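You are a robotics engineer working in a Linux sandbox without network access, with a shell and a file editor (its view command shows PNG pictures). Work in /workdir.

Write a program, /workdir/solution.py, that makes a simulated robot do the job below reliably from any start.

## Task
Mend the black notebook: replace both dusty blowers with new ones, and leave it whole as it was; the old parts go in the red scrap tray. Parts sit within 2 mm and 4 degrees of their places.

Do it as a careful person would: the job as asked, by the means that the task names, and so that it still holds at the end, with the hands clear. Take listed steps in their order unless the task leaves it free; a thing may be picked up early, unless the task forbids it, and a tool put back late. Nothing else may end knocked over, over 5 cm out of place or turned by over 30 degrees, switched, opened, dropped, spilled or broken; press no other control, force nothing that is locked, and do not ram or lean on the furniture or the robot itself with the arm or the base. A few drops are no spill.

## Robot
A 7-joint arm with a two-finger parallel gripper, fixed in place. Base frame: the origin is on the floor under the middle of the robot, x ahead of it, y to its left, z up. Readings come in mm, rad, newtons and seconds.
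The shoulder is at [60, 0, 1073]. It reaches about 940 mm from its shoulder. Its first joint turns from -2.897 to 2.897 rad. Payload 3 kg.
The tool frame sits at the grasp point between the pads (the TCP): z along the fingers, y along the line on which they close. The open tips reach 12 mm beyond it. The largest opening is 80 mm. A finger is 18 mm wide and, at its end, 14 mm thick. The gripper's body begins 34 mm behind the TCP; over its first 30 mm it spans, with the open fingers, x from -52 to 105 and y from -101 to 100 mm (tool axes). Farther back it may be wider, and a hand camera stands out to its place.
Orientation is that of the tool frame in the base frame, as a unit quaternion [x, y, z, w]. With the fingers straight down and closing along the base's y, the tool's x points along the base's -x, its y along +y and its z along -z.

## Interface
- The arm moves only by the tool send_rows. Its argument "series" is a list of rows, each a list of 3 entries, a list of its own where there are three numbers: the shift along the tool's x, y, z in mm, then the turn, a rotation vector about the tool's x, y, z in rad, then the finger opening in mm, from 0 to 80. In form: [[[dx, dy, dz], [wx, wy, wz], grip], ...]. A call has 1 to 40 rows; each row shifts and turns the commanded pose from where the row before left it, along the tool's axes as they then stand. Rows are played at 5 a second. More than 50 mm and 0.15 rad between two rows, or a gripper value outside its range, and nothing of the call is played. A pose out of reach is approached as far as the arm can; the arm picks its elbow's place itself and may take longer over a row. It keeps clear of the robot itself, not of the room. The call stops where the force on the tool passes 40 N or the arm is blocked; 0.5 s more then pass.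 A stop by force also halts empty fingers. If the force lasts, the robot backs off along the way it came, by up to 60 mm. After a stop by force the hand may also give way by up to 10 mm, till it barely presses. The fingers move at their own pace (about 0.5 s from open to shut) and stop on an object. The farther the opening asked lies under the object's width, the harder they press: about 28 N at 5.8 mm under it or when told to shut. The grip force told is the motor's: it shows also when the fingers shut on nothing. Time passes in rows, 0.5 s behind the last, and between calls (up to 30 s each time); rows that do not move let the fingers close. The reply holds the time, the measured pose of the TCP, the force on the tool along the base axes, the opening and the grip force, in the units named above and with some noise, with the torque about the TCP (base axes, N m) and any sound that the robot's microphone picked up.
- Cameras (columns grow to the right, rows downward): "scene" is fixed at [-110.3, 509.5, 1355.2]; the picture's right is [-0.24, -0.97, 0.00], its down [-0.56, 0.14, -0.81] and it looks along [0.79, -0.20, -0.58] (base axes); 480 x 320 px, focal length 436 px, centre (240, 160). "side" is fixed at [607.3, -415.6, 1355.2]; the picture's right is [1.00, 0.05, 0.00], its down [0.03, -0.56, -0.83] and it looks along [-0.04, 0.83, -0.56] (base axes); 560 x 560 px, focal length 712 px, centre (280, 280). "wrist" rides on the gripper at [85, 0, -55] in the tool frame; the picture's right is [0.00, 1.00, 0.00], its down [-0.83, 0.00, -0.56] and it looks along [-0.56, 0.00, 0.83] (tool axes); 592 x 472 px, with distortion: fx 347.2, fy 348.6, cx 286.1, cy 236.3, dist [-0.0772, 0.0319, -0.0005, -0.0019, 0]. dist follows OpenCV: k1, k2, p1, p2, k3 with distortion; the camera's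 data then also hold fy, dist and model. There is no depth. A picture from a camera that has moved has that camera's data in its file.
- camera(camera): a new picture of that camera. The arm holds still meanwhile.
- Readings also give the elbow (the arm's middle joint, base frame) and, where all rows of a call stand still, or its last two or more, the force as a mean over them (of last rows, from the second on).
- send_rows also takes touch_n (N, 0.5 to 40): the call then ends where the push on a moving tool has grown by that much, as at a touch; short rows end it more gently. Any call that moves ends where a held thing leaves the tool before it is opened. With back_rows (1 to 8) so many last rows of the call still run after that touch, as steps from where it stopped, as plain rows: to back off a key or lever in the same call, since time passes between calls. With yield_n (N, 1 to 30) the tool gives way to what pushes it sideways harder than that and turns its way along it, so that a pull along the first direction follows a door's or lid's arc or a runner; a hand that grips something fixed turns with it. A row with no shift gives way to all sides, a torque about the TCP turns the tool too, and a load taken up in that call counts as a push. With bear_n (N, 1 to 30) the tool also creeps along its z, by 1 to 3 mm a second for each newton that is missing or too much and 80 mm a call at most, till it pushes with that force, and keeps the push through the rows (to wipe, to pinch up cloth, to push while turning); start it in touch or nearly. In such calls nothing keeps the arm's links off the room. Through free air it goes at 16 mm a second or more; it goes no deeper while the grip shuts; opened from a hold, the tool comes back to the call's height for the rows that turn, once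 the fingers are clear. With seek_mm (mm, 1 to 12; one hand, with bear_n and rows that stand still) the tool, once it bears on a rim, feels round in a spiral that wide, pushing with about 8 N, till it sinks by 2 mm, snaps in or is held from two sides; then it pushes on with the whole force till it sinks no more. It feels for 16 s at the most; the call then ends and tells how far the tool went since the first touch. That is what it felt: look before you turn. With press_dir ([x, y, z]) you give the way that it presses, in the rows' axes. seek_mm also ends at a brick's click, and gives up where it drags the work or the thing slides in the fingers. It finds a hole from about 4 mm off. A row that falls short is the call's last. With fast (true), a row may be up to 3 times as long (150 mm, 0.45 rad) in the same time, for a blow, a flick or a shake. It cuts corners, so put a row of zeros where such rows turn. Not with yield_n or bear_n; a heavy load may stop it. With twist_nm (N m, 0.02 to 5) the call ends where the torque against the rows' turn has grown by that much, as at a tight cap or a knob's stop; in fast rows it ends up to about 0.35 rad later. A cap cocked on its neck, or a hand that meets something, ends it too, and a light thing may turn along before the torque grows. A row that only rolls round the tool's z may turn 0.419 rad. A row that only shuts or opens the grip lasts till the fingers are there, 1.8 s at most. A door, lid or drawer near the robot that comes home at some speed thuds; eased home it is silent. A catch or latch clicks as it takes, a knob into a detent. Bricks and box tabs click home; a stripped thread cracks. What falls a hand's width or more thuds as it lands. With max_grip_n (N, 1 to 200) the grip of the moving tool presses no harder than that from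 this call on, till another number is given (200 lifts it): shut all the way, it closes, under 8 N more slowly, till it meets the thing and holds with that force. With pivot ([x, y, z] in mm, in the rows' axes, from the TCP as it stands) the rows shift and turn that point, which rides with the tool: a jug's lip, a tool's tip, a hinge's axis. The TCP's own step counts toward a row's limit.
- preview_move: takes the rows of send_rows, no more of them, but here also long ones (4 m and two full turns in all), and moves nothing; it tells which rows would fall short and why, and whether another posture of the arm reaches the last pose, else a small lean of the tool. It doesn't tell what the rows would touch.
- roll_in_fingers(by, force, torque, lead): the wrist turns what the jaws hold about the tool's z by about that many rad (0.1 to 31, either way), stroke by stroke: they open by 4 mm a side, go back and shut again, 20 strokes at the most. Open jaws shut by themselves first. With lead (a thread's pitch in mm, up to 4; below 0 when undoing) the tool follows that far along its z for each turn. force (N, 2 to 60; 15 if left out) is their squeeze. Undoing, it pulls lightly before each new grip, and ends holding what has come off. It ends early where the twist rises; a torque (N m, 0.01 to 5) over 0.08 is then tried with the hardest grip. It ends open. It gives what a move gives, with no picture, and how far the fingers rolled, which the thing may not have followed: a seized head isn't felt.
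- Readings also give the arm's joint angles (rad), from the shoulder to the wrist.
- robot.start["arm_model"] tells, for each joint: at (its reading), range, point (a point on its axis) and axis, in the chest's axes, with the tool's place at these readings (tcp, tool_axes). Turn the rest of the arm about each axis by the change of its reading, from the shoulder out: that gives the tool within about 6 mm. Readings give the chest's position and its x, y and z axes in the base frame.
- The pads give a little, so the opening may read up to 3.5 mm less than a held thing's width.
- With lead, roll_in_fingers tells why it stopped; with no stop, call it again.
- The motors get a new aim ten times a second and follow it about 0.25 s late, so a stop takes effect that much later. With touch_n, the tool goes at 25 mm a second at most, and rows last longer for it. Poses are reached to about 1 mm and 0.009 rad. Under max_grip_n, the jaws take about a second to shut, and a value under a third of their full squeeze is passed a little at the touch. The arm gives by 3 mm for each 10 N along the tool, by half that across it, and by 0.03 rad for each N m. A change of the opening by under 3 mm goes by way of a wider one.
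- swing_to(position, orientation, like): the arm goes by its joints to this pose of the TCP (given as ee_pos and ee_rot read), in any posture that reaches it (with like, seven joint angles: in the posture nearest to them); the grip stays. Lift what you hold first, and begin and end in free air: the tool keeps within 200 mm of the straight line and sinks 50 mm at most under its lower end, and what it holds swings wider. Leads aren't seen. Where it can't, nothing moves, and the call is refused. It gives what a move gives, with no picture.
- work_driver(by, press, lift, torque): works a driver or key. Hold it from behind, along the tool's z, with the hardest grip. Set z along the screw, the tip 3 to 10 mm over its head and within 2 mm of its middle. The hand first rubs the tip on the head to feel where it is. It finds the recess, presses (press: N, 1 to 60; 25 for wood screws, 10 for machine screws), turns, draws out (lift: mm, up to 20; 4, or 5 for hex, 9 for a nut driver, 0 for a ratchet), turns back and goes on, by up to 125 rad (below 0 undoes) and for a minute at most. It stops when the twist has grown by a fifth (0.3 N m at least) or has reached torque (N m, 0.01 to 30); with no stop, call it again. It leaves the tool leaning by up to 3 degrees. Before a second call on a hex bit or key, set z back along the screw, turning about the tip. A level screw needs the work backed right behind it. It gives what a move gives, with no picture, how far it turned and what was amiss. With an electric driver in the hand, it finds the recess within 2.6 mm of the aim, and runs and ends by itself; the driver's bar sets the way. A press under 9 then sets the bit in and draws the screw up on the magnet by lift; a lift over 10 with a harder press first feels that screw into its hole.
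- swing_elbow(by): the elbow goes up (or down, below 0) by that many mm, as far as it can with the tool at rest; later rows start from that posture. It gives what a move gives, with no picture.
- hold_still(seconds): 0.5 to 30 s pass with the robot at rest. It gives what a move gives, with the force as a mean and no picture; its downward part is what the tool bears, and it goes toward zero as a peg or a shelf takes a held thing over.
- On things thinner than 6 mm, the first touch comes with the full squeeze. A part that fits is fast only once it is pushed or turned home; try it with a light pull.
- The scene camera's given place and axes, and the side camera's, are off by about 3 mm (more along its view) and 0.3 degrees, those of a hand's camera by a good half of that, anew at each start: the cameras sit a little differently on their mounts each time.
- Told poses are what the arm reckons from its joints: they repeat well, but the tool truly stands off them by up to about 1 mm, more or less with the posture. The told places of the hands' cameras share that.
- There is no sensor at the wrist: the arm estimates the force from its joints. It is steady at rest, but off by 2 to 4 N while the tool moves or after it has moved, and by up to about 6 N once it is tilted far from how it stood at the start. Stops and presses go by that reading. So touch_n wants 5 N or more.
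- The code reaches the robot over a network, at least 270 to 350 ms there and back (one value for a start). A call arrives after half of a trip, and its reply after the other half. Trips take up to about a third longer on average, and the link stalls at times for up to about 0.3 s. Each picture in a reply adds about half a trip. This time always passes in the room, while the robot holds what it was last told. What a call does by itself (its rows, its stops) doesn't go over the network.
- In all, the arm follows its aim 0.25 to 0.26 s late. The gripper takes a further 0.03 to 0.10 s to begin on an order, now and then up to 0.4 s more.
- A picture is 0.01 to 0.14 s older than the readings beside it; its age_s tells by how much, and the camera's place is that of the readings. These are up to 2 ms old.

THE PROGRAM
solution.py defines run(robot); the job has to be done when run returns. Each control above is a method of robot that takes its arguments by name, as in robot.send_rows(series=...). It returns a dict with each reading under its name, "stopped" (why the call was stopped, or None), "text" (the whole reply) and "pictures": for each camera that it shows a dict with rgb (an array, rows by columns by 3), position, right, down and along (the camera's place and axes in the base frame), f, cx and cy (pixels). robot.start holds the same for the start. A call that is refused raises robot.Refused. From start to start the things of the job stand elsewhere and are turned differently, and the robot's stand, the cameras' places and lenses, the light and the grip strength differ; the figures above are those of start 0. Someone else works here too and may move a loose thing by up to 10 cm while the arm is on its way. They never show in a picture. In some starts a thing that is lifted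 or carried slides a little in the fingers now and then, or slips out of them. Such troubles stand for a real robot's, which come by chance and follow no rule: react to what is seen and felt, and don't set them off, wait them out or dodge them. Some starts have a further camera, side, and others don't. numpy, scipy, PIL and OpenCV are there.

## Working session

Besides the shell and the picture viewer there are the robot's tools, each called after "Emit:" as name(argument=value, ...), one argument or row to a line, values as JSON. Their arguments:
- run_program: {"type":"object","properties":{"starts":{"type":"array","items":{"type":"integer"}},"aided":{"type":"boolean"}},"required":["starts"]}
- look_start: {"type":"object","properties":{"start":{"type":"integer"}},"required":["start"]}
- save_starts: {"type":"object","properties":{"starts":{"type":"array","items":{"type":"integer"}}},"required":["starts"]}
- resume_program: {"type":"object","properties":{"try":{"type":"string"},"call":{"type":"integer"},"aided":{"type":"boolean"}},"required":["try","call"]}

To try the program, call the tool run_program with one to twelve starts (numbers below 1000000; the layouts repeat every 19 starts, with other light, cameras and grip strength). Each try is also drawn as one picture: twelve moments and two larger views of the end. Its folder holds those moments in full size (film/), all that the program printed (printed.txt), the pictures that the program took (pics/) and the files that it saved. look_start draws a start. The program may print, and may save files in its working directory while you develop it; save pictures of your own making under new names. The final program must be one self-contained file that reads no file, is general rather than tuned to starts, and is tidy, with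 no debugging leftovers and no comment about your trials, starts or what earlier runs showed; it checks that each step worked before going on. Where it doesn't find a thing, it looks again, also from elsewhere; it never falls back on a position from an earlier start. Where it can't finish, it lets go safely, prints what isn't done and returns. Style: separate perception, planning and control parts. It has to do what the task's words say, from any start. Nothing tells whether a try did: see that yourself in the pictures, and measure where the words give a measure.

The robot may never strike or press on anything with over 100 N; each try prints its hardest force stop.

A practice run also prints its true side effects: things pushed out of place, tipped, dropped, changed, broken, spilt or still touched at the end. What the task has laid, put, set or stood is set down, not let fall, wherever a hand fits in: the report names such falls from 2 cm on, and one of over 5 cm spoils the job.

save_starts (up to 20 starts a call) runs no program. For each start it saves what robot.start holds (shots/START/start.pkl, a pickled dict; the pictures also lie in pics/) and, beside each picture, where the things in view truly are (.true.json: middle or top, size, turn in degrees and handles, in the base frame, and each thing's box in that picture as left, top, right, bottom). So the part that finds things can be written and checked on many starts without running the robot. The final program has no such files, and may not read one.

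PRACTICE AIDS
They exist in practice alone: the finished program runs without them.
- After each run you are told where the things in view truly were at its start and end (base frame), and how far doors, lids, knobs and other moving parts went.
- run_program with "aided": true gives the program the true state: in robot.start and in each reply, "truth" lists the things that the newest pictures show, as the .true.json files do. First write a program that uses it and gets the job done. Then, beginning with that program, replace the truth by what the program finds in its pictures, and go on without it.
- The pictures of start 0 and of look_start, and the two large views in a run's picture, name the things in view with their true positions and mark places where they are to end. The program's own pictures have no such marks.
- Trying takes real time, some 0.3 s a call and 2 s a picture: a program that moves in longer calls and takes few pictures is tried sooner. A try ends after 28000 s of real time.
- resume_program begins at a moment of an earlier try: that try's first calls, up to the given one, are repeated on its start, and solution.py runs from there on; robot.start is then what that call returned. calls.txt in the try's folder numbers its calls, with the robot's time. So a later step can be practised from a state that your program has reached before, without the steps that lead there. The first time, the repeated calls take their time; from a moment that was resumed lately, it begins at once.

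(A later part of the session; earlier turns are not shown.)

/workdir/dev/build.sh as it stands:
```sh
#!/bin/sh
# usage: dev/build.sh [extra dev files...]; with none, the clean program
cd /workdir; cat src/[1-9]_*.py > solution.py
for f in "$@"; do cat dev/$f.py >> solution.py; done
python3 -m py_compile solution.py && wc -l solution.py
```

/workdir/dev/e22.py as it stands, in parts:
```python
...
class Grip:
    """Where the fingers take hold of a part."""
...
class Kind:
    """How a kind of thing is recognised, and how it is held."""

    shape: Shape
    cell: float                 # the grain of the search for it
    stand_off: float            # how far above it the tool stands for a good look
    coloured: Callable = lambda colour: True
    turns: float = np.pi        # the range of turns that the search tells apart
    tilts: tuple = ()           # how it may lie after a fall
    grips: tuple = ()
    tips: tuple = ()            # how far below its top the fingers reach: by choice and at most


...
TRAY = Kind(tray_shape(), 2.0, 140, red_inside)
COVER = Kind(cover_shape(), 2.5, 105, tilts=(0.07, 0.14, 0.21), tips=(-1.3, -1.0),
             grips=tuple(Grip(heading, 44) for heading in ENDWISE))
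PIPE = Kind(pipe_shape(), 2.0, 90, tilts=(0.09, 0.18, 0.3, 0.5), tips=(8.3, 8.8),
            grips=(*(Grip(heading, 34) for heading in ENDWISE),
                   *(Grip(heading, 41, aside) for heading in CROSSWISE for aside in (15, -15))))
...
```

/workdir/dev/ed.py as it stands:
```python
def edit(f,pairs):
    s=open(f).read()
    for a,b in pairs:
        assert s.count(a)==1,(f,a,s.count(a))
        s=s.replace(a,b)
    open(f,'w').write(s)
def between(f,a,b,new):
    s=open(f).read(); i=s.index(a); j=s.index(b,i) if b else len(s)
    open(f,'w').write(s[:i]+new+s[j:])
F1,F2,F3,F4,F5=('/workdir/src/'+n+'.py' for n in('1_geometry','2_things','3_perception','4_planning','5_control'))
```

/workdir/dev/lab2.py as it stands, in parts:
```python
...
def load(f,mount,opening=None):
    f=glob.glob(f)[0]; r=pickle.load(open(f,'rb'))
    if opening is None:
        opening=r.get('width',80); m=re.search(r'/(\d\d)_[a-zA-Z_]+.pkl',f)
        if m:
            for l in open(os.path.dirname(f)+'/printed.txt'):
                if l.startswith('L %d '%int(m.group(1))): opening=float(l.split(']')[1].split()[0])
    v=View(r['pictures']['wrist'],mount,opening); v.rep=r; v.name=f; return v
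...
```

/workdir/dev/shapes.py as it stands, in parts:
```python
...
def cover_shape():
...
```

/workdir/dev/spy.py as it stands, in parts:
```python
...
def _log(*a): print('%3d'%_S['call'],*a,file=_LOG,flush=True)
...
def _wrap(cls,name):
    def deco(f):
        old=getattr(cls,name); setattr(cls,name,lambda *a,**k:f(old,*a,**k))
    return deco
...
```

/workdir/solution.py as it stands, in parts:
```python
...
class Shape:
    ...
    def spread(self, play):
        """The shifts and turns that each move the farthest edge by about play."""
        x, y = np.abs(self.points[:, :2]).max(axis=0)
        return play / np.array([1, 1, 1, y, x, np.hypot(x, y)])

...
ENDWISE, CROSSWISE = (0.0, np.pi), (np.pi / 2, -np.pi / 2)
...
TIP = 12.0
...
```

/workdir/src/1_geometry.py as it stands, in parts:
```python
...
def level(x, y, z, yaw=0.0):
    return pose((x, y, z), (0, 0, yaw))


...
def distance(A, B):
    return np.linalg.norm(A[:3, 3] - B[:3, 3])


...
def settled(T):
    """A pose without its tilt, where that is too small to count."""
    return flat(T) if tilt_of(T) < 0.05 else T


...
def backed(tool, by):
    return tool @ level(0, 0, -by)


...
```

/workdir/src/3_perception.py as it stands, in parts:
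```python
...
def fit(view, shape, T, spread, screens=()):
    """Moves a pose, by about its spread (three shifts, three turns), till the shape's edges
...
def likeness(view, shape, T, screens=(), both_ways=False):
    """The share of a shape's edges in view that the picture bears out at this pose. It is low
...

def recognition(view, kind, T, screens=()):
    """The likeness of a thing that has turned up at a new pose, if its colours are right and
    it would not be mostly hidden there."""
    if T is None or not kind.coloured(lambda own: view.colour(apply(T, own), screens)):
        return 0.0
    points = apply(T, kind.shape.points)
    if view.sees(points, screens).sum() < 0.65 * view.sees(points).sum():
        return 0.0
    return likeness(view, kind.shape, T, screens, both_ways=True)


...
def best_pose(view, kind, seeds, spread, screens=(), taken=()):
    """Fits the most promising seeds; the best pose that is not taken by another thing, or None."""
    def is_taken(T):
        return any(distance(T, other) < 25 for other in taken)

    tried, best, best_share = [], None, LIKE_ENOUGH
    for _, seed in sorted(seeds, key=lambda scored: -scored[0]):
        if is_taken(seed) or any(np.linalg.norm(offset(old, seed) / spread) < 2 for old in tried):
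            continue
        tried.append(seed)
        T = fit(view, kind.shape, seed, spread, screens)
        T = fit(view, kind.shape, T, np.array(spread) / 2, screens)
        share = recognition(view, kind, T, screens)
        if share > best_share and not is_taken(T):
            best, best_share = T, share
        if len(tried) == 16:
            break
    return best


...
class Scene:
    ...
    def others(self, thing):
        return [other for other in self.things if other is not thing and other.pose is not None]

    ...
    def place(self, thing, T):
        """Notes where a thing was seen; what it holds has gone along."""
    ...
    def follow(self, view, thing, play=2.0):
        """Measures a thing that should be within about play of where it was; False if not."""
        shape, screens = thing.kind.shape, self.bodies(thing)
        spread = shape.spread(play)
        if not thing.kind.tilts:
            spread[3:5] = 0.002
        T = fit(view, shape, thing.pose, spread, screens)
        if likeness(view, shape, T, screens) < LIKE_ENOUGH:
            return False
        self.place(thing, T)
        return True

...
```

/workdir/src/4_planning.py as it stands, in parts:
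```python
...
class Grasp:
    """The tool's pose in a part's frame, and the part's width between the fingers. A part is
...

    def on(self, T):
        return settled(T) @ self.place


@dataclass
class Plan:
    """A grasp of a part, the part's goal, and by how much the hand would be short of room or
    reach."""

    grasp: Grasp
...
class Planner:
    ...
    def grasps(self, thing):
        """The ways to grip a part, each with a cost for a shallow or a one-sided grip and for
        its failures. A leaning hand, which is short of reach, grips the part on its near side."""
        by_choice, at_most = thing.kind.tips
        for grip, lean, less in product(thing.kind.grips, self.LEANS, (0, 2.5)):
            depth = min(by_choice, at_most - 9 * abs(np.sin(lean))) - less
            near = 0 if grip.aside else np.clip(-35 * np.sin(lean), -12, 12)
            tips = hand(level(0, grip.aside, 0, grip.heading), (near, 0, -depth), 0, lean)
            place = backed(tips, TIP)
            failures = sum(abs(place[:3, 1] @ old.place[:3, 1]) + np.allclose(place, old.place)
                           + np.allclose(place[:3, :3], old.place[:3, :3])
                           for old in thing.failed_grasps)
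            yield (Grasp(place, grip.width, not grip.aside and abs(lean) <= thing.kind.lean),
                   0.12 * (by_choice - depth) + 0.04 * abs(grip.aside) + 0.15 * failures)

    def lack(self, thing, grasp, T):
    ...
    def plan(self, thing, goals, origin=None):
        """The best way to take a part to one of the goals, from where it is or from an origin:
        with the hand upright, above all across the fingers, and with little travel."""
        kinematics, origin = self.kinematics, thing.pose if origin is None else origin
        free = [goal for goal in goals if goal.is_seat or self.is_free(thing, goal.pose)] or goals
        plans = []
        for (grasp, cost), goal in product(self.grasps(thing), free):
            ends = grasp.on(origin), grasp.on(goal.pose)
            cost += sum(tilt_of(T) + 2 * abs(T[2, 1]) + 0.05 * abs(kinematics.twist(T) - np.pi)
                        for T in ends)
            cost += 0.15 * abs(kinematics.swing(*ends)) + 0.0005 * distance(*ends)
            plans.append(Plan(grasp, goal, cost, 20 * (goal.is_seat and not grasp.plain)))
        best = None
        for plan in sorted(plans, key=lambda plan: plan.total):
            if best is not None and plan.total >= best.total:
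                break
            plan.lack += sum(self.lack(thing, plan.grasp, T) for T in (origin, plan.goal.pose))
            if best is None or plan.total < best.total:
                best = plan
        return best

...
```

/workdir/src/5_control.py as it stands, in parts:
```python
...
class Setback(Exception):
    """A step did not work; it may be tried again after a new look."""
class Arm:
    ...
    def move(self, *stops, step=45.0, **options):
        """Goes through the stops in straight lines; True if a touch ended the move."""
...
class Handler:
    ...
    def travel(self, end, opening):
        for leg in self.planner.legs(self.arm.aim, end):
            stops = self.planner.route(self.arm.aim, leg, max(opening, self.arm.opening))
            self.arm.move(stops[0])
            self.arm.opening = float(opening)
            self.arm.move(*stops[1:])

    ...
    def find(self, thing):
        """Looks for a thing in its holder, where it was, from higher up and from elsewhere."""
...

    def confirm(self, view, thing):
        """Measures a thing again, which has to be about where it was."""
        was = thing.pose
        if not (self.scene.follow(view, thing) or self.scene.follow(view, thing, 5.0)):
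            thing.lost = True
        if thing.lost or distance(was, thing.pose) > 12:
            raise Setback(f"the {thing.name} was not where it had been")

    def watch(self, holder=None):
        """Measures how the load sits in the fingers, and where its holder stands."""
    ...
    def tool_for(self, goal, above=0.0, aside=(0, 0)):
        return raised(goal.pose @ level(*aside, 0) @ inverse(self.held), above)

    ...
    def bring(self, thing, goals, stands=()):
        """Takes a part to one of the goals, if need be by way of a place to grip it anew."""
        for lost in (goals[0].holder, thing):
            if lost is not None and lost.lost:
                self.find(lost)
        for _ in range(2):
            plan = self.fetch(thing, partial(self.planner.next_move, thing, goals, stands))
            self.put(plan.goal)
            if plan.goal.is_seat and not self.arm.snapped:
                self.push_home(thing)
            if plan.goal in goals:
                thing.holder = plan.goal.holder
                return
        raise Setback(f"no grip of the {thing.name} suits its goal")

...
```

```bash
cd /workdir/dev && cat > e26.py <<'EOF'
from ed import *
edit(F2,[
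("""    tilts: tuple = ()           # how it may lie after a fall
""","""    tilts: tuple = ()           # how it may lie after a fall
    pitches: tuple = ()         # the shifts after which a pattern on it repeats
"""),
("""COVER = Kind(cover_shape(), 2.5, 105, tilts=(0.07, 0.14, 0.21), tips=(-1.3, -1.0),
             grips=tuple(Grip(heading, 44) for heading in ENDWISE))
""","""COVER = Kind(cover_shape(), 2.5, 105, tilts=(0.07, 0.14, 0.21), tips=(-1.3, -1.0),
             pitches=((7, 0), (-7, 0), (0, 6), (0, -6)),
             grips=tuple(Grip(heading, 44) for heading in ENDWISE))
"""),
])
edit(F3,[
('''def recognition(view, kind, T, screens=()):
''','''def in_step(view, kind, T, screens=()):
    """A pattern also fits one pitch off: the pose, or the one beside it that fits better."""
    shape = kind.shape
    share = likeness(view, shape, T, screens)
    for pitch in kind.pitches:
        rival = fit(view, shape, T @ level(*pitch, 0), shape.spread(1.0), screens)
        rival_share = likeness(view, shape, rival, screens)
        if rival_share > share + 0.04:
            T, share = rival, rival_share
    return T


def recognition(view, kind, T, screens=()):
'''),
("""        if len(tried) == 16:
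            break
    return best
""","""        if len(tried) == 16:
            break
    return None if best is None else in_step(view, kind, best, screens)
"""),
("""        T = fit(view, shape, thing.pose, spread, screens)
        if likeness""","""        T = in_step(view, thing.kind, fit(view, shape, thing.pose, spread, screens), screens)
        if likeness"""),
])
edit(F4,[
("""    def on(self, T):
        return settled(T) @ self.place
""","""    def on(self, T):
        return settled(T) @ self.place

    def kinship(self, other):
        \"\"\"How like another grasp it is: 1 along the same line, 2 turned alike, 3 the same.\"\"\"
        return (int(abs(self.place[:3, 1] @ other.place[:3, 1]) > 0.5)
                + np.allclose(self.place[:3, :3], other.place[:3, :3])
                + np.allclose(self.place, other.place))
"""),
("""            place = backed(tips, TIP)
            failures = sum(abs(place[:3, 1] @ old.place[:3, 1]) + np.allclose(place, old.place)
                           + np.allclose(place[:3, :3], old.place[:3, :3])
                           for old in thing.failed_grasps)
            yield (Grasp(place, grip.width, not grip.aside and abs(lean) <= thing.kind.lean),
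                   0.12 * (by_choice - depth) + 0.04 * abs(grip.aside) + 0.15 * failures)
""","""            plain = not grip.aside and abs(lean) <= thing.kind.lean
            grasp = Grasp(backed(tips, TIP), grip.width, plain)
            failures = sum(map(grasp.kinship, thing.failed_grasps))
            yield grasp, 0.12 * (by_choice - depth) + 0.04 * abs(grip.aside) + 0.15 * failures
"""),
("""        with the hand upright, above all across the fingers, and with little travel.\"\"\"
        kinematics, origin = self.kinematics, thing.pose if origin is None else origin
""","""        with the hand upright, above all across the fingers, and with little travel. A line along
        which the fingers keep failing counts as short of room.\"\"\"
        kinematics = self.kinematics
        origin, failed = (thing.pose, thing.failed_grasps) if origin is None else (origin, [])
"""),
("""            plans.append(Plan(grasp, goal, cost, 20 * (goal.is_seat and not grasp.plain)))
""","""            barred = sum(grasp.kinship(old) > 0 for old in failed) >= 3
            lack = 20 * (goal.is_seat and not grasp.plain) + 5 * barred
            plans.append(Plan(grasp, goal, cost, lack))
"""),
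])
edit(F5,[
("""    def confirm(self, view, thing):
""","""    def review_neighbours(self, thing):
        \"\"\"Finds the loose parts near a part again, since one may have been moved into its way.\"\"\"
        for other in self.scene.others(thing):
            if other.kind.grips and other.holder is None and distance(other.pose, thing.pose) < 300:
                with suppress(Setback):
                    self.find(other)

    def confirm(self, view, thing):
"""),
("""                self.find(lost)
        for _ in range(2):
""","""                self.find(lost)
        if thing.failed_grasps:
            self.review_neighbours(thing)
        for _ in range(2):
"""),
])
EOF
python3 e26.py && cd .. && cat > dev/block.py <<'EOF'


# ---- development only: the parked pipe cannot be gripped across; parts are let go just over their seats ----
@_wrap(Handler,'pick')
def _(old,h,thing,grasp):
    j=_S['job']
    if _BLOCK and thing is j.scene.pipe and thing.holder is None and grasp.width==34 and not _S.get('regripped'):
        raise Setback('blocked on purpose')
    if thing is j.scene.pipe and grasp.width!=34: _S['regripped']=True
    return old(h,thing,grasp)
@_wrap(Handler,'seat')
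def _(old,h,goal):
    if not _LOOSE or id(h.load) in _S.setdefault('loose',set()): return old(h,goal)
    _S['loose'].add(id(h.load)); arm=h.arm; arm.snapped=False
    arm.move(h.tool_for(goal,8),step=4,touch_n=8); h.watch(goal.holder)
    arm.move(h.tool_for(goal,7),h.tool_for(goal,_LOOSE),step=2,touch_n=7); _log('LOOSE',h.load.name,arm.snapped)
_BLOCK=True; _LOOSE=3.5
EOF
python3 dev/t6.py 0 1 7 2>&1 | tail -20; dev/build.sh spy shove
```

```text
   cov (0 0 13.3 h0 l0)>(-440 -40 -25.7 h0 l0)
   hea (0 42 0.0 h0 l0)>(-244 -40 -24.8 h-90 l0)
   dus (-98 42 -0.9 h0 l0)>(248 -75 -7.2 h0 l0)
   dus (98 42 -0.9 h0 l0)>(332 -75 -7.2 h0 l0)
   new (240 60 -6.0 h0 l0)>(-98 42 -0.9 h0 l0)
   new (340 44 -6.7 h-90 l20)>(240 44 -6.7 h-90 l20)
   new (240 60 -6.0 h0 l0)>(98 42 -0.9 h0 l0)
   hea (-244 -40 -24.8 h-90 l0)>(0 42 0.0 h0 l0)
   cov (-440 -40 -25.7 h0 l0)>(0 0 13.3 h0 l0)
7
   1.2s
   cov (0 0 13.3 h0 l0)>(-440 -40 -25.7 h0 l0)
   hea (0 42 0.0 h0 l0)>(-244 -40 -24.8 h-90 l0)
   dus (-98 42 -0.9 h0 l0)>(248 -75 -7.2 h0 l0)
   dus (98 42 -0.9 h0 l0)>(332 -75 -7.2 h0 l0)
   new (240 60 -6.0 h0 l0)>(-98 42 -0.9 h0 l0)
   new (340 44 -6.7 h-90 l20)>(240 44 -6.7 h-90 l20)
   new (240 60 -6.0 h0 l0)>(98 42 -0.9 h0 l0)
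   hea (-244 -40 -24.8 h-90 l0)>(0 42 0.0 h0 l0)
   cov (-440 -40 -25.7 h0 l0)>(0 0 13.3 h0 l0)
1729 solution.py
```

Emit:
run_program(
  starts=[32,18,31,41,42,43],
)

```text
start 32: the program ran to its end; ended at 507 s after 247 calls; force stops 0; side effects: none; picture: runs/028_start32/film.png
truly, at the start (base frame, mm): new blower middle [370.0, 555.0, 744.0], turned 0.0 degrees; new blower middle [470.0, 555.0, 744.0], turned 0.0 degrees; bottom cover middle [130.0, 495.0, 765.0], turned 0.0 degrees; scrap top [420.0, 420.0, 738.0], turned 0.0 degrees; black notebook middle [130.0, 498.0, 748.0], turned 0.0 degrees; blue work board middle [245.0, 485.0, 729.0], turned 0.0 degrees; notebook leaflet middle [117.0, 778.0, 857.0], turned -3.0 degrees
truly, at the end (base frame, mm): new blower middle [32.0, 537.0, 750.0], turned 0.0 degrees; new blower middle [228.0, 537.0, 750.0], turned 0.0 degrees; bottom cover middle [130.0, 495.0, 765.0], turned 0.0 degrees; dusty blower middle [375.0, 422.0, 743.0], turned 0.0 degrees; dusty blower middle [462.0, 421.0, 743.0], turned 0.0 degrees; scrap top [420.0, 420.0, 738.0], turned 0.0 degrees; red scrap tray middle [420.0, 420.0, 746.0], turned 0.0 degrees; blue work board middle [245.0, 485.0, 729.0], turned 0.0 degrees; solid state drive middle [700.0, 470.0, 727.0], turned -2.0 degrees; black notebook middle [130.0, 498.0, 748.0], turned 0.0 degrees; laptop battery middle [740.0, 380.0, 728.0], turned 1.0 degrees; computer mouse middle [409.0, 754.0, 741.0], turned -4.0 degrees
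truly, parts that move: laptop lid turns from 0 (shut) to 130 (open) degrees: -0 at the start, -0 to -0 on the way, -0 at the end
setbacks ['148 the heat pipe was not where it had been', '155 the fingers met something at the heat pipe', '215 a part slipped out of the fingers']

start 18: the program ran to its end; ended at 421 s after 204 calls; force stops 0; side effects: none; picture: runs/028_start18/film.png
truly, at the start (base frame, mm): new blower middle [370.0, 605.0, 744.0], turned 0.0 degrees; new blower middle [470.0, 605.0, 744.0], turned 0.0 degrees; bottom cover middle [130.0, 545.0, 765.0], turned 0.0 degrees; scrap top [420.0, 470.0, 738.0], turned 0.0 degrees; black notebook middle [130.0, 548.0, 748.0], turned 0.0 degrees; blue work board middle [245.0, 535.0, 729.0], turned 0.0 degrees; red scrap tray middle [420.0, 470.0, 746.0], turned 0.0 degrees; notebook leaflet middle [140.0, 822.0, 857.0], turned -1.0 degrees
truly, at the end (base frame, mm): new blower middle [32.0, 587.0, 750.0], turned 0.0 degrees; new blower middle [228.0, 587.0, 750.0], turned 0.0 degrees; bottom cover middle [130.0, 545.0, 765.0], turned 0.0 degrees; dusty blower middle [378.0, 471.0, 743.0], turned 0.0 degrees; dusty blower middle [461.0, 467.0, 743.0], turned 1.0 degrees; scrap top [420.0, 470.0, 738.0], turned 0.0 degrees; red scrap tray middle [420.0, 470.0, 746.0], turned 0.0 degrees; blue work board middle [245.0, 535.0, 729.0], turned 0.0 degrees; solid state drive middle [700.0, 520.0, 727.0], turned -2.0 degrees; black notebook middle [130.0, 548.0, 748.0], turned 0.0 degrees; laptop battery middle [740.0, 430.0, 728.0], turned 1.0 degrees; computer mouse middle [409.0, 804.0, 741.0], turned -4.0 degrees
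truly, parts that move: laptop lid turns from 0 (shut) to 130 (open) degrees: -0 at the start, -0 to -0 on the way, -0 at the end
setbacks ['144 the heat pipe was not where it had been', '173 the cover was not where it had been']

start 31: the program ran to its end; ended at 432 s after 208 calls; force stops 0; side effects: none; picture: runs/028_start31/film.png
truly, at the start (base frame, mm): new blower middle [370.0, 655.0, 744.0], turned 0.0 degrees; new blower middle [470.0, 655.0, 744.0], turned 0.0 degrees; bottom cover middle [130.0, 595.0, 765.0], turned 0.0 degrees; scrap top [420.0, 520.0, 738.0], turned 0.0 degrees; black notebook middle [130.0, 598.0, 748.0], turned 0.0 degrees; blue work board middle [245.0, 585.0, 729.0], turned 0.0 degrees; red scrap tray middle [420.0, 520.0, 746.0], turned 0.0 degrees
truly, at the end (base frame, mm): new blower middle [32.0, 636.0, 750.0], turned 0.0 degrees; new blower middle [228.0, 636.0, 750.0], turned 0.0 degrees; bottom cover middle [130.0, 594.0, 765.0], turned 0.0 degrees; dusty blower middle [377.0, 517.0, 743.0], turned 1.0 degrees; dusty blower middle [462.0, 520.0, 743.0], turned 0.0 degrees; scrap top [420.0, 520.0, 738.0], turned 0.0 degrees; red scrap tray middle [420.0, 520.0, 746.0], turned 0.0 degrees; blue work board middle [245.0, 585.0, 729.0], turned 0.0 degrees; solid state drive middle [700.0, 570.0, 727.0], turned -2.0 degrees; black notebook middle [130.0, 597.0, 748.0], turned 0.0 degrees; laptop battery middle [740.0, 480.0, 728.0], turned 1.0 degrees; computer mouse middle [409.0, 854.0, 741.0], turned -4.0 degrees
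truly, parts that move: laptop lid turns from 0 (shut) to 130 (open) degrees: -0 at the start, -0 to -0 on the way, -0 at the end
setbacks ['147 the heat pipe was not where it had been', '177 the cover was not where it had been']

start 41: the program ran to its end; ended at 411 s after 206 calls; force stops 0; side effects: none; picture: runs/028_start41/film.png
truly, at the start (base frame, mm): new blower middle [583.0, 202.0, 744.0], turned -45.0 degrees; new blower middle [654.0, 131.0, 744.0], turned -45.0 degrees; bottom cover middle [371.0, 329.0, 765.0], turned -45.0 degrees; scrap top [523.0, 71.0, 738.0], turned -45.0 degrees; black notebook middle [373.0, 331.0, 748.0], turned -45.0 degrees; blue work board middle [445.0, 241.0, 729.0], turned -45.0 degrees
truly, at the end (base frame, mm): new blower middle [332.0, 428.0, 750.0], turned -45.0 degrees; new blower middle [470.0, 289.0, 750.0], turned -45.0 degrees; bottom cover middle [371.0, 329.0, 765.0], turned -45.0 degrees; dusty blower middle [493.0, 101.0, 743.0], turned -45.0 degrees; dusty blower middle [552.0, 41.0, 743.0], turned -45.0 degrees; scrap top [523.0, 71.0, 738.0], turned -45.0 degrees; red scrap tray middle [523.0, 71.0, 746.0], turned -45.0 degrees; blue work board middle [445.0, 241.0, 729.0], turned -45.0 degrees; solid state drive middle [757.0, -92.0, 727.0], turned -47.0 degrees; black notebook middle [373.0, 331.0, 748.0], turned -45.0 degrees; laptop battery middle [721.0, -184.0, 728.0], turned -44.0 degrees; computer mouse middle [752.0, 315.0, 741.0], turned -49.0 degrees
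truly, parts that move: laptop lid turns from 0 (shut) to 130 (open) degrees: -0 at the start, -0 to -0 on the way, -0 at the end
setbacks ['147 the heat pipe was not where it had been', '176 the cover was not where it had been']

start 42: the program ran to its end; ended at 431 s after 208 calls; force stops 0; side effects: none; picture: runs/028_start42/film.png
truly, at the start (base frame, mm): new blower middle [420.0, 605.0, 744.0], turned 0.0 degrees; new blower middle [520.0, 605.0, 744.0], turned 0.0 degrees; bottom cover middle [180.0, 545.0, 765.0], turned 0.0 degrees; scrap top [470.0, 470.0, 738.0], turned 0.0 degrees; black notebook middle [180.0, 548.0, 748.0], turned 0.0 degrees; blue work board middle [295.0, 535.0, 729.0], turned 0.0 degrees; notebook leaflet middle [180.0, 800.0, 857.0], turned 0.0 degrees; red scrap tray middle [470.0, 470.0, 746.0], turned 0.0 degrees
truly, at the end (base frame, mm): new blower middle [82.0, 586.0, 750.0], turned 0.0 degrees; new blower middle [278.0, 586.0, 750.0], turned 0.0 degrees; bottom cover middle [180.0, 544.0, 766.0], turned 0.0 degrees; dusty blower middle [427.0, 472.0, 743.0], turned 0.0 degrees; dusty blower middle [511.0, 470.0, 743.0], turned 0.0 degrees; scrap top [470.0, 470.0, 738.0], turned 0.0 degrees; red scrap tray middle [470.0, 470.0, 746.0], turned 0.0 degrees; blue work board middle [295.0, 535.0, 729.0], turned 0.0 degrees; solid state drive middle [750.0, 520.0, 727.0], turned -2.0 degrees; black notebook middle [180.0, 547.0, 748.0], turned 0.0 degrees; laptop battery middle [790.0, 430.0, 728.0], turned 1.0 degrees; computer mouse middle [459.0, 804.0, 741.0], turned -4.0 degrees
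truly, parts that move: laptop lid turns from 0 (shut) to 130 (open) degrees: -0 at the start, -0 to -0 on the way, -0 at the end
setbacks ['147 the heat pipe was not where it had been', '177 the cover was not where it had been']

start 43: the program ran to its end; ended at 539 s after 252 calls; force stops 0; side effects: none; picture: runs/028_start43/film.png
truly, at the start (base frame, mm): new blower middle [370.0, 605.0, 744.0], turned 0.0 degrees; new blower middle [470.0, 605.0, 744.0], turned 0.0 degrees; bottom cover middle [130.0, 545.0, 765.0], turned 0.0 degrees; scrap top [420.0, 470.0, 738.0], turned 0.0 degrees; red scrap tray middle [420.0, 470.0, 746.0], turned 0.0 degrees; blue work board middle [245.0, 535.0, 729.0], turned 0.0 degrees; black notebook middle [130.0, 548.0, 748.0], turned 0.0 degrees; notebook leaflet middle [141.0, 799.0, 857.0], turned -1.0 degrees
truly, at the end (base frame, mm): new blower middle [32.0, 587.0, 750.0], turned 0.0 degrees; new blower middle [228.0, 587.0, 750.0], turned 0.0 degrees; bottom cover middle [130.0, 545.0, 765.0], turned 0.0 degrees; dusty blower middle [378.0, 469.0, 743.0], turned 0.0 degrees; dusty blower middle [462.0, 470.0, 743.0], turned 0.0 degrees; scrap top [420.0, 470.0, 738.0], turned 0.0 degrees; red scrap tray middle [420.0, 470.0, 746.0], turned 0.0 degrees; blue work board middle [245.0, 535.0, 729.0], turned 0.0 degrees; solid state drive middle [700.0, 520.0, 727.0], turned -2.0 degrees; black notebook middle [130.0, 548.0, 748.0], turned 0.0 degrees; laptop battery middle [740.0, 430.0, 728.0], turned 1.0 degrees; computer mouse middle [409.0, 804.0, 741.0], turned -4.0 degrees
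truly, parts that move: laptop lid turns from 0 (shut) to 130 (open) degrees: -0 at the start, -0 to -0 on the way, -0 at the end
setbacks ['58 a part slipped out of the fingers', '159 the heat pipe was not where it had been', '170 a part slipped out of the fingers', '200 the cover was not where it had been', '220 a part slipped out of the fingers']
```

```bash
cd /workdir; tail -32 runs/028_start42/log.txt | cut -c1-220; ls runs/028_start42; cat dev/show.sh
```

```text
181  mv 7  [  0.2 -30.8 174.9 -90.2   0.3] w 79.9 F [-0.4  3.2 -0.7] q [ 1.7  0.1 -0.4] 
182 SEE notebook 0.86 [-0.3 -0.7  0.2 -0.   0. ] d [-0.6  0.3 -0.5  0.   0.  -1.1] 
183  mv 13  [29.5 -1.1 89.6  0.2  0.2] w 79.9 F [-0.9  2.9 -0.4] q [ 1.5  0.4 -0.1] 
184 SEE notebook 0.85 [ 0.5 -0.8  0.6 -0.   0. ] d [ 0.9 -0.1  0.4  0.   0.   0.7] 
184 PLAN cover lack 0.0 cost 0.32 from [-519.1  -82.6  -25.6   -3.2    0. ] to [ 0.5 -0.8 13.9 -0.   0. ] w44 0.0s
185  mv 14  [-519.4  -82.8   77.2   -3.1    0.5] w 51.2 F [1.1 2.3 0.5] q [2.2 0.5 0.1] 
186 SEE cover 0.87 [-518.7  -83.   -39.1   -3.2    0.2] d [ 0.4 -0.3 -0.1  2.7  1.6  0.1] 
187  mv 9 {'touch_n': 12} [-519.   -83.2   -2.9   -3.6    0.1] w 51.2 F [-0.9 -0.1 -0.7] q [2.2 0.7 0.1] 
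188 SEE cover 0.80 [-518.2  -83.1  -39.    -3.2    0.2] d [ 0.6 -0.1  0.1  0.5  0.9 -0.3] 
189  mv 11 {'touch_n': 7} [-518.9  -83.3  -26.1   -3.6    0.1] w 51.2 F [0.8 0.9 0.6] q [2.2 0.8 0.1] 
190  mv 3 {'max_grip_n': 200} [-518.1  -83.5  -26.    -3.1    0.2] w 43.6 F [0.3 1.4 0.5] q [2.2 0.8 0.1] 
191  mv 4  [-518.7  -83.3  -17.9   -3.1    0.1] w 43.6 F [0.  1.  1.1] q [2.2 0.7 0.1] 
192 SEE cover 0.76 [-518.   -83.   -30.9   -3.     0.3] d [ 0.7 -0.3  0.1  0.4 -2.1  3.6] 
193  mv 39  [ 0.1 -1.1 30.2 -0.3  0.5] w 43.6 F [ 0.3  1.1 -1.6] q [1.3 0.5 0.1] 
194 SEE cover 0.79 [ 1.1 -0.9 17.2 -0.3  0.1] d [ 0.  -0.1  0.   0.5 -1.5 -0.5] 
195  mv 1  [-0.  -1.2 30.7  0.2  0.5] w 43.6 F [ 0.7  0.9 -2.7] q [1.3 0.5 0.1] 
196  mv 3 {'touch_n': 8} [-0.1 -1.2 21.9  0.2  0.5] w 43.6 F [ 0.  -0.2 -1. ] q [1.3 0.5 0.1] 
197  mv 3 {'max_grip_n': 12} [-0.  -1.2 21.5  0.2  0.5] w 43.9 F [-0.4 -0.9 -0.6] q [1.3 0.5 0.1] 
198 SEE cover 0.79 [ 0.7 -1.   8.5  0.3  0.1] d [ 0.  -0.   0.   0.7  0.3 -0.1] 
199  mv 8 {'touch_n': 7} [-0.1 -1.4 13.6  0.1  0.4] w 43.9 F [-0.3  1.4 -0.2] q [1.3 0.6 0.1] heard: snap stopped in row 8: the force on the tool changed by as much as was asked; the commanded pos
200  mv 3 {'max_grip_n': 10} [-0.1 -1.4 13.7  0.1  0.4] w 43.9 F [ 0.3  1.  -1.5] q [1.3 0.6 0.1] 
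201  mv 3 {'max_grip_n': 3} [-0.1 -1.4 13.7  0.1  0.4] w 43.9 F [ 0.2  2.4 -2. ] q [1.3 0.6 0.1] 
202  mv 3 {'max_grip_n': 200} [-0.1 -1.4 13.7  0.1  0.4] w 51.2 F [-0.4  1.6  1. ] q [1.3 0.6 0.1] 
203  mv 2  [-0.5 -1.  27.8  0.2  0.4] w 51.2 F [-0.5  1.3 -0.6] q [1.3 0.5 0.1] 
204  mv 3  [ -0.6  -0.3 118.8   0.1   0.4] w 51.2 F [-1.1  1.6 -0.8] q [1.2 0.3 0.1] 
205 SEE cover 0.86 [ 0.1 -0.6  0.6  0.2  0.2] d [-0.6  0.6 -0.1 -1.8  1.3  1. ] 
205 STEP check_tray t=424
206  mv 13  [ 289.6 -105.2  175.3  -90.4    0.3] w 79.9 F [0.9 2.4 0. ] q [ 1.   0.3 -0.2] 
207 SEE scrap tray 0.92 [289.7 -74.4  -3.4   0.    0. ] d [-0.6  1.1  0.2  0.   0.  -0.9] 
207 SEE dusty blower 0.88 [246.8 -72.6 -11.1   0.2   0.6] d [-1.  -0.5  0.7  7.9  1.5 -2.8] dust 0.84
207 SEE dusty blower 0.90 [331.3 -73.8 -12.3  -0.4   2.5] d [  0.3  -0.3  -0.7  23.  -46.4  -7. ] dust 0.84
208  mv 1  [ 289.2 -105.   199.7  -90.2    0.2] w 79.9 F [ 0.5  0.9 -0.1] q [ 1.   0.3 -0.2] 
calls.txt
film
film.png
log.txt
pics
printed.txt
rec.pkl
solution.py
#!/bin/sh
# usage: show.sh RUN from to  : compact log
awk -v a=${2:-0} -v b=${3:-9999} '$1>=a && $1<=b' /workdir/runs/$1/log.txt | sed -e 's/  */ /g; s/\[ /[/g; s/ \]/]/g; s/stopped in row [0-9]*: /STOP /; s/the push on the tool.*asked/touch/' | cut -c1-${4:-170}
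```

View /workdir/runs/028_start42/film.png

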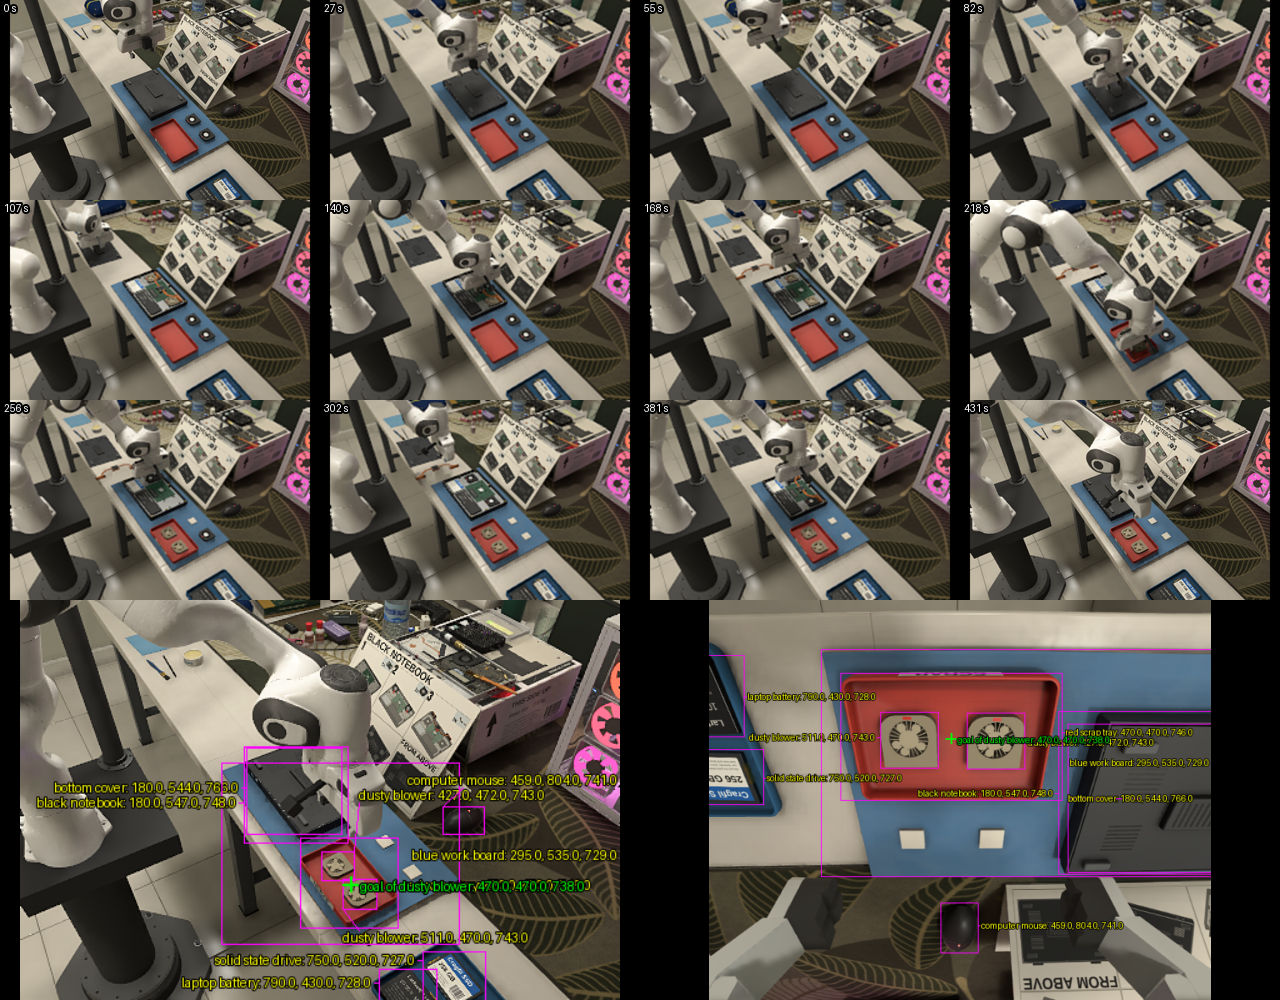

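```bash
cd /workdir; dev/build.sh spy block
```

```text
1728 solution.py
```

Emit:
run_program(
  starts=[44,45,46],
)

```text
start 44: the program ran to its end; ended at 491 s after 240 calls; force stops 1, the hardest at 40 N; side effects: none; picture: runs/029_start44/film.png
truly, at the start (base frame, mm): new blower middle [583.0, 202.0, 744.0], turned -45.0 degrees; new blower middle [654.0, 131.0, 744.0], turned -45.0 degrees; bottom cover middle [371.0, 329.0, 765.0], turned -45.0 degrees; scrap top [523.0, 71.0, 738.0], turned -45.0 degrees; red scrap tray middle [523.0, 71.0, 746.0], turned -45.0 degrees; laptop battery middle [721.0, -184.0, 728.0], turned -44.0 degrees; blue work board middle [445.0, 240.0, 729.0], turned -45.0 degrees
truly, at the end (base frame, mm): new blower middle [332.0, 428.0, 750.0], turned -45.0 degrees; new blower middle [470.0, 290.0, 750.0], turned -45.0 degrees; bottom cover middle [371.0, 329.0, 765.0], turned -45.0 degrees; dusty blower middle [492.0, 103.0, 743.0], turned -45.0 degrees; dusty blower middle [554.0, 41.0, 743.0], turned -45.0 degrees; scrap top [523.0, 71.0, 738.0], turned -45.0 degrees; red scrap tray middle [523.0, 71.0, 746.0], turned -45.0 degrees; blue work board middle [445.0, 240.0, 729.0], turned -45.0 degrees; solid state drive middle [757.0, -92.0, 727.0], turned -47.0 degrees; black notebook middle [373.0, 331.0, 748.0], turned -45.0 degrees; laptop battery middle [721.0, -184.0, 728.0], turned -44.0 degrees; computer mouse middle [752.0, 315.0, 741.0], turned -49.0 degrees
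setbacks ['57 a part slipped out of the fingers', '62 blocked on purpose', '66 blocked on purpose', '113 a part slipped out of the fingers']

start 45: the program ran to its end; ended at 499 s after 257 calls; force stops 0; side effects: none; picture: runs/029_start45/film.png
truly, at the start (base frame, mm): new blower middle [470.0, 655.0, 744.0], turned 0.0 degrees; new blower middle [570.0, 655.0, 744.0], turned 0.0 degrees; bottom cover middle [230.0, 595.0, 765.0], turned 0.0 degrees; scrap top [520.0, 520.0, 738.0], turned 0.0 degrees; black notebook middle [230.0, 598.0, 748.0], turned 0.0 degrees; blue work board middle [345.0, 585.0, 729.0], turned 0.0 degrees; red scrap tray middle [520.0, 520.0, 746.0], turned 0.0 degrees; notebook leaflet middle [226.0, 845.0, 857.0], turned 0.0 degrees
truly, at the end (base frame, mm): new blower middle [132.0, 637.0, 750.0], turned 0.0 degrees; new blower middle [328.0, 637.0, 750.0], turned 0.0 degrees; bottom cover middle [230.0, 595.0, 765.0], turned 0.0 degrees; dusty blower middle [474.0, 520.0, 743.0], turned 0.0 degrees; dusty blower middle [562.0, 520.0, 743.0], turned 0.0 degrees; scrap top [520.0, 520.0, 738.0], turned 0.0 degrees; red scrap tray middle [520.0, 520.0, 746.0], turned 0.0 degrees; blue work board middle [345.0, 585.0, 729.0], turned 0.0 degrees; solid state drive middle [800.0, 570.0, 727.0], turned -2.0 degrees; black notebook middle [230.0, 598.0, 748.0], turned 0.0 degrees; laptop battery middle [840.0, 480.0, 728.0], turned 1.0 degrees; computer mouse middle [509.0, 854.0, 741.0], turned -4.0 degrees
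truly, parts that move: laptop lid turns from 0 (shut) to 130 (open) degrees: -0 at the start, -0 to -0 on the way, -0 at the end
setbacks ['173 blocked on purpose', '177 blocked on purpose', '181 blocked on purpose']

start 46: the program ran to its end; ended at 462 s after 235 calls; force stops 0; side effects: none; picture: runs/029_start46/film.png
truly, at the start (base frame, mm): new blower middle [505.0, -270.0, 744.0], turned -90.0 degrees; new blower middle [505.0, -370.0, 744.0], turned -90.0 degrees; bottom cover middle [445.0, -30.0, 765.0], turned -90.0 degrees; scrap top [370.0, -320.0, 738.0], turned -90.0 degrees; black notebook middle [448.0, -30.0, 748.0], turned -90.0 degrees; blue work board middle [435.0, -145.0, 729.0], turned -90.0 degrees; red scrap tray middle [370.0, -320.0, 746.0], turned -90.0 degrees; notebook leaflet middle [721.0, -37.0, 857.0], turned -90.0 degrees; computer mouse middle [704.0, -309.0, 741.0], turned -94.0 degrees
truly, at the end (base frame, mm): new blower middle [487.0, 68.0, 750.0], turned -90.0 degrees; new blower middle [487.0, -128.0, 750.0], turned -90.0 degrees; bottom cover middle [445.0, -30.0, 765.0], turned -90.0 degrees; dusty blower middle [368.0, -277.0, 743.0], turned -90.0 degrees; dusty blower middle [368.0, -362.0, 743.0], turned -89.0 degrees; scrap top [370.0, -320.0, 738.0], turned -90.0 degrees; red scrap tray middle [370.0, -320.0, 746.0], turned -90.0 degrees; blue work board middle [435.0, -145.0, 729.0], turned -90.0 degrees; solid state drive middle [420.0, -600.0, 727.0], turned -92.0 degrees; black notebook middle [448.0, -30.0, 748.0], turned -90.0 degrees; laptop battery middle [330.0, -640.0, 728.0], turned -89.0 degrees; computer mouse middle [704.0, -309.0, 741.0], turned -94.0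 degrees
truly, parts that move: laptop lid turns from 0 (shut) to 130 (open) degrees: -0 at the start, -0 to -0 on the way, -0 at the end
setbacks ['151 blocked on purpose', '155 blocked on purpose', '159 blocked on purpose']
```

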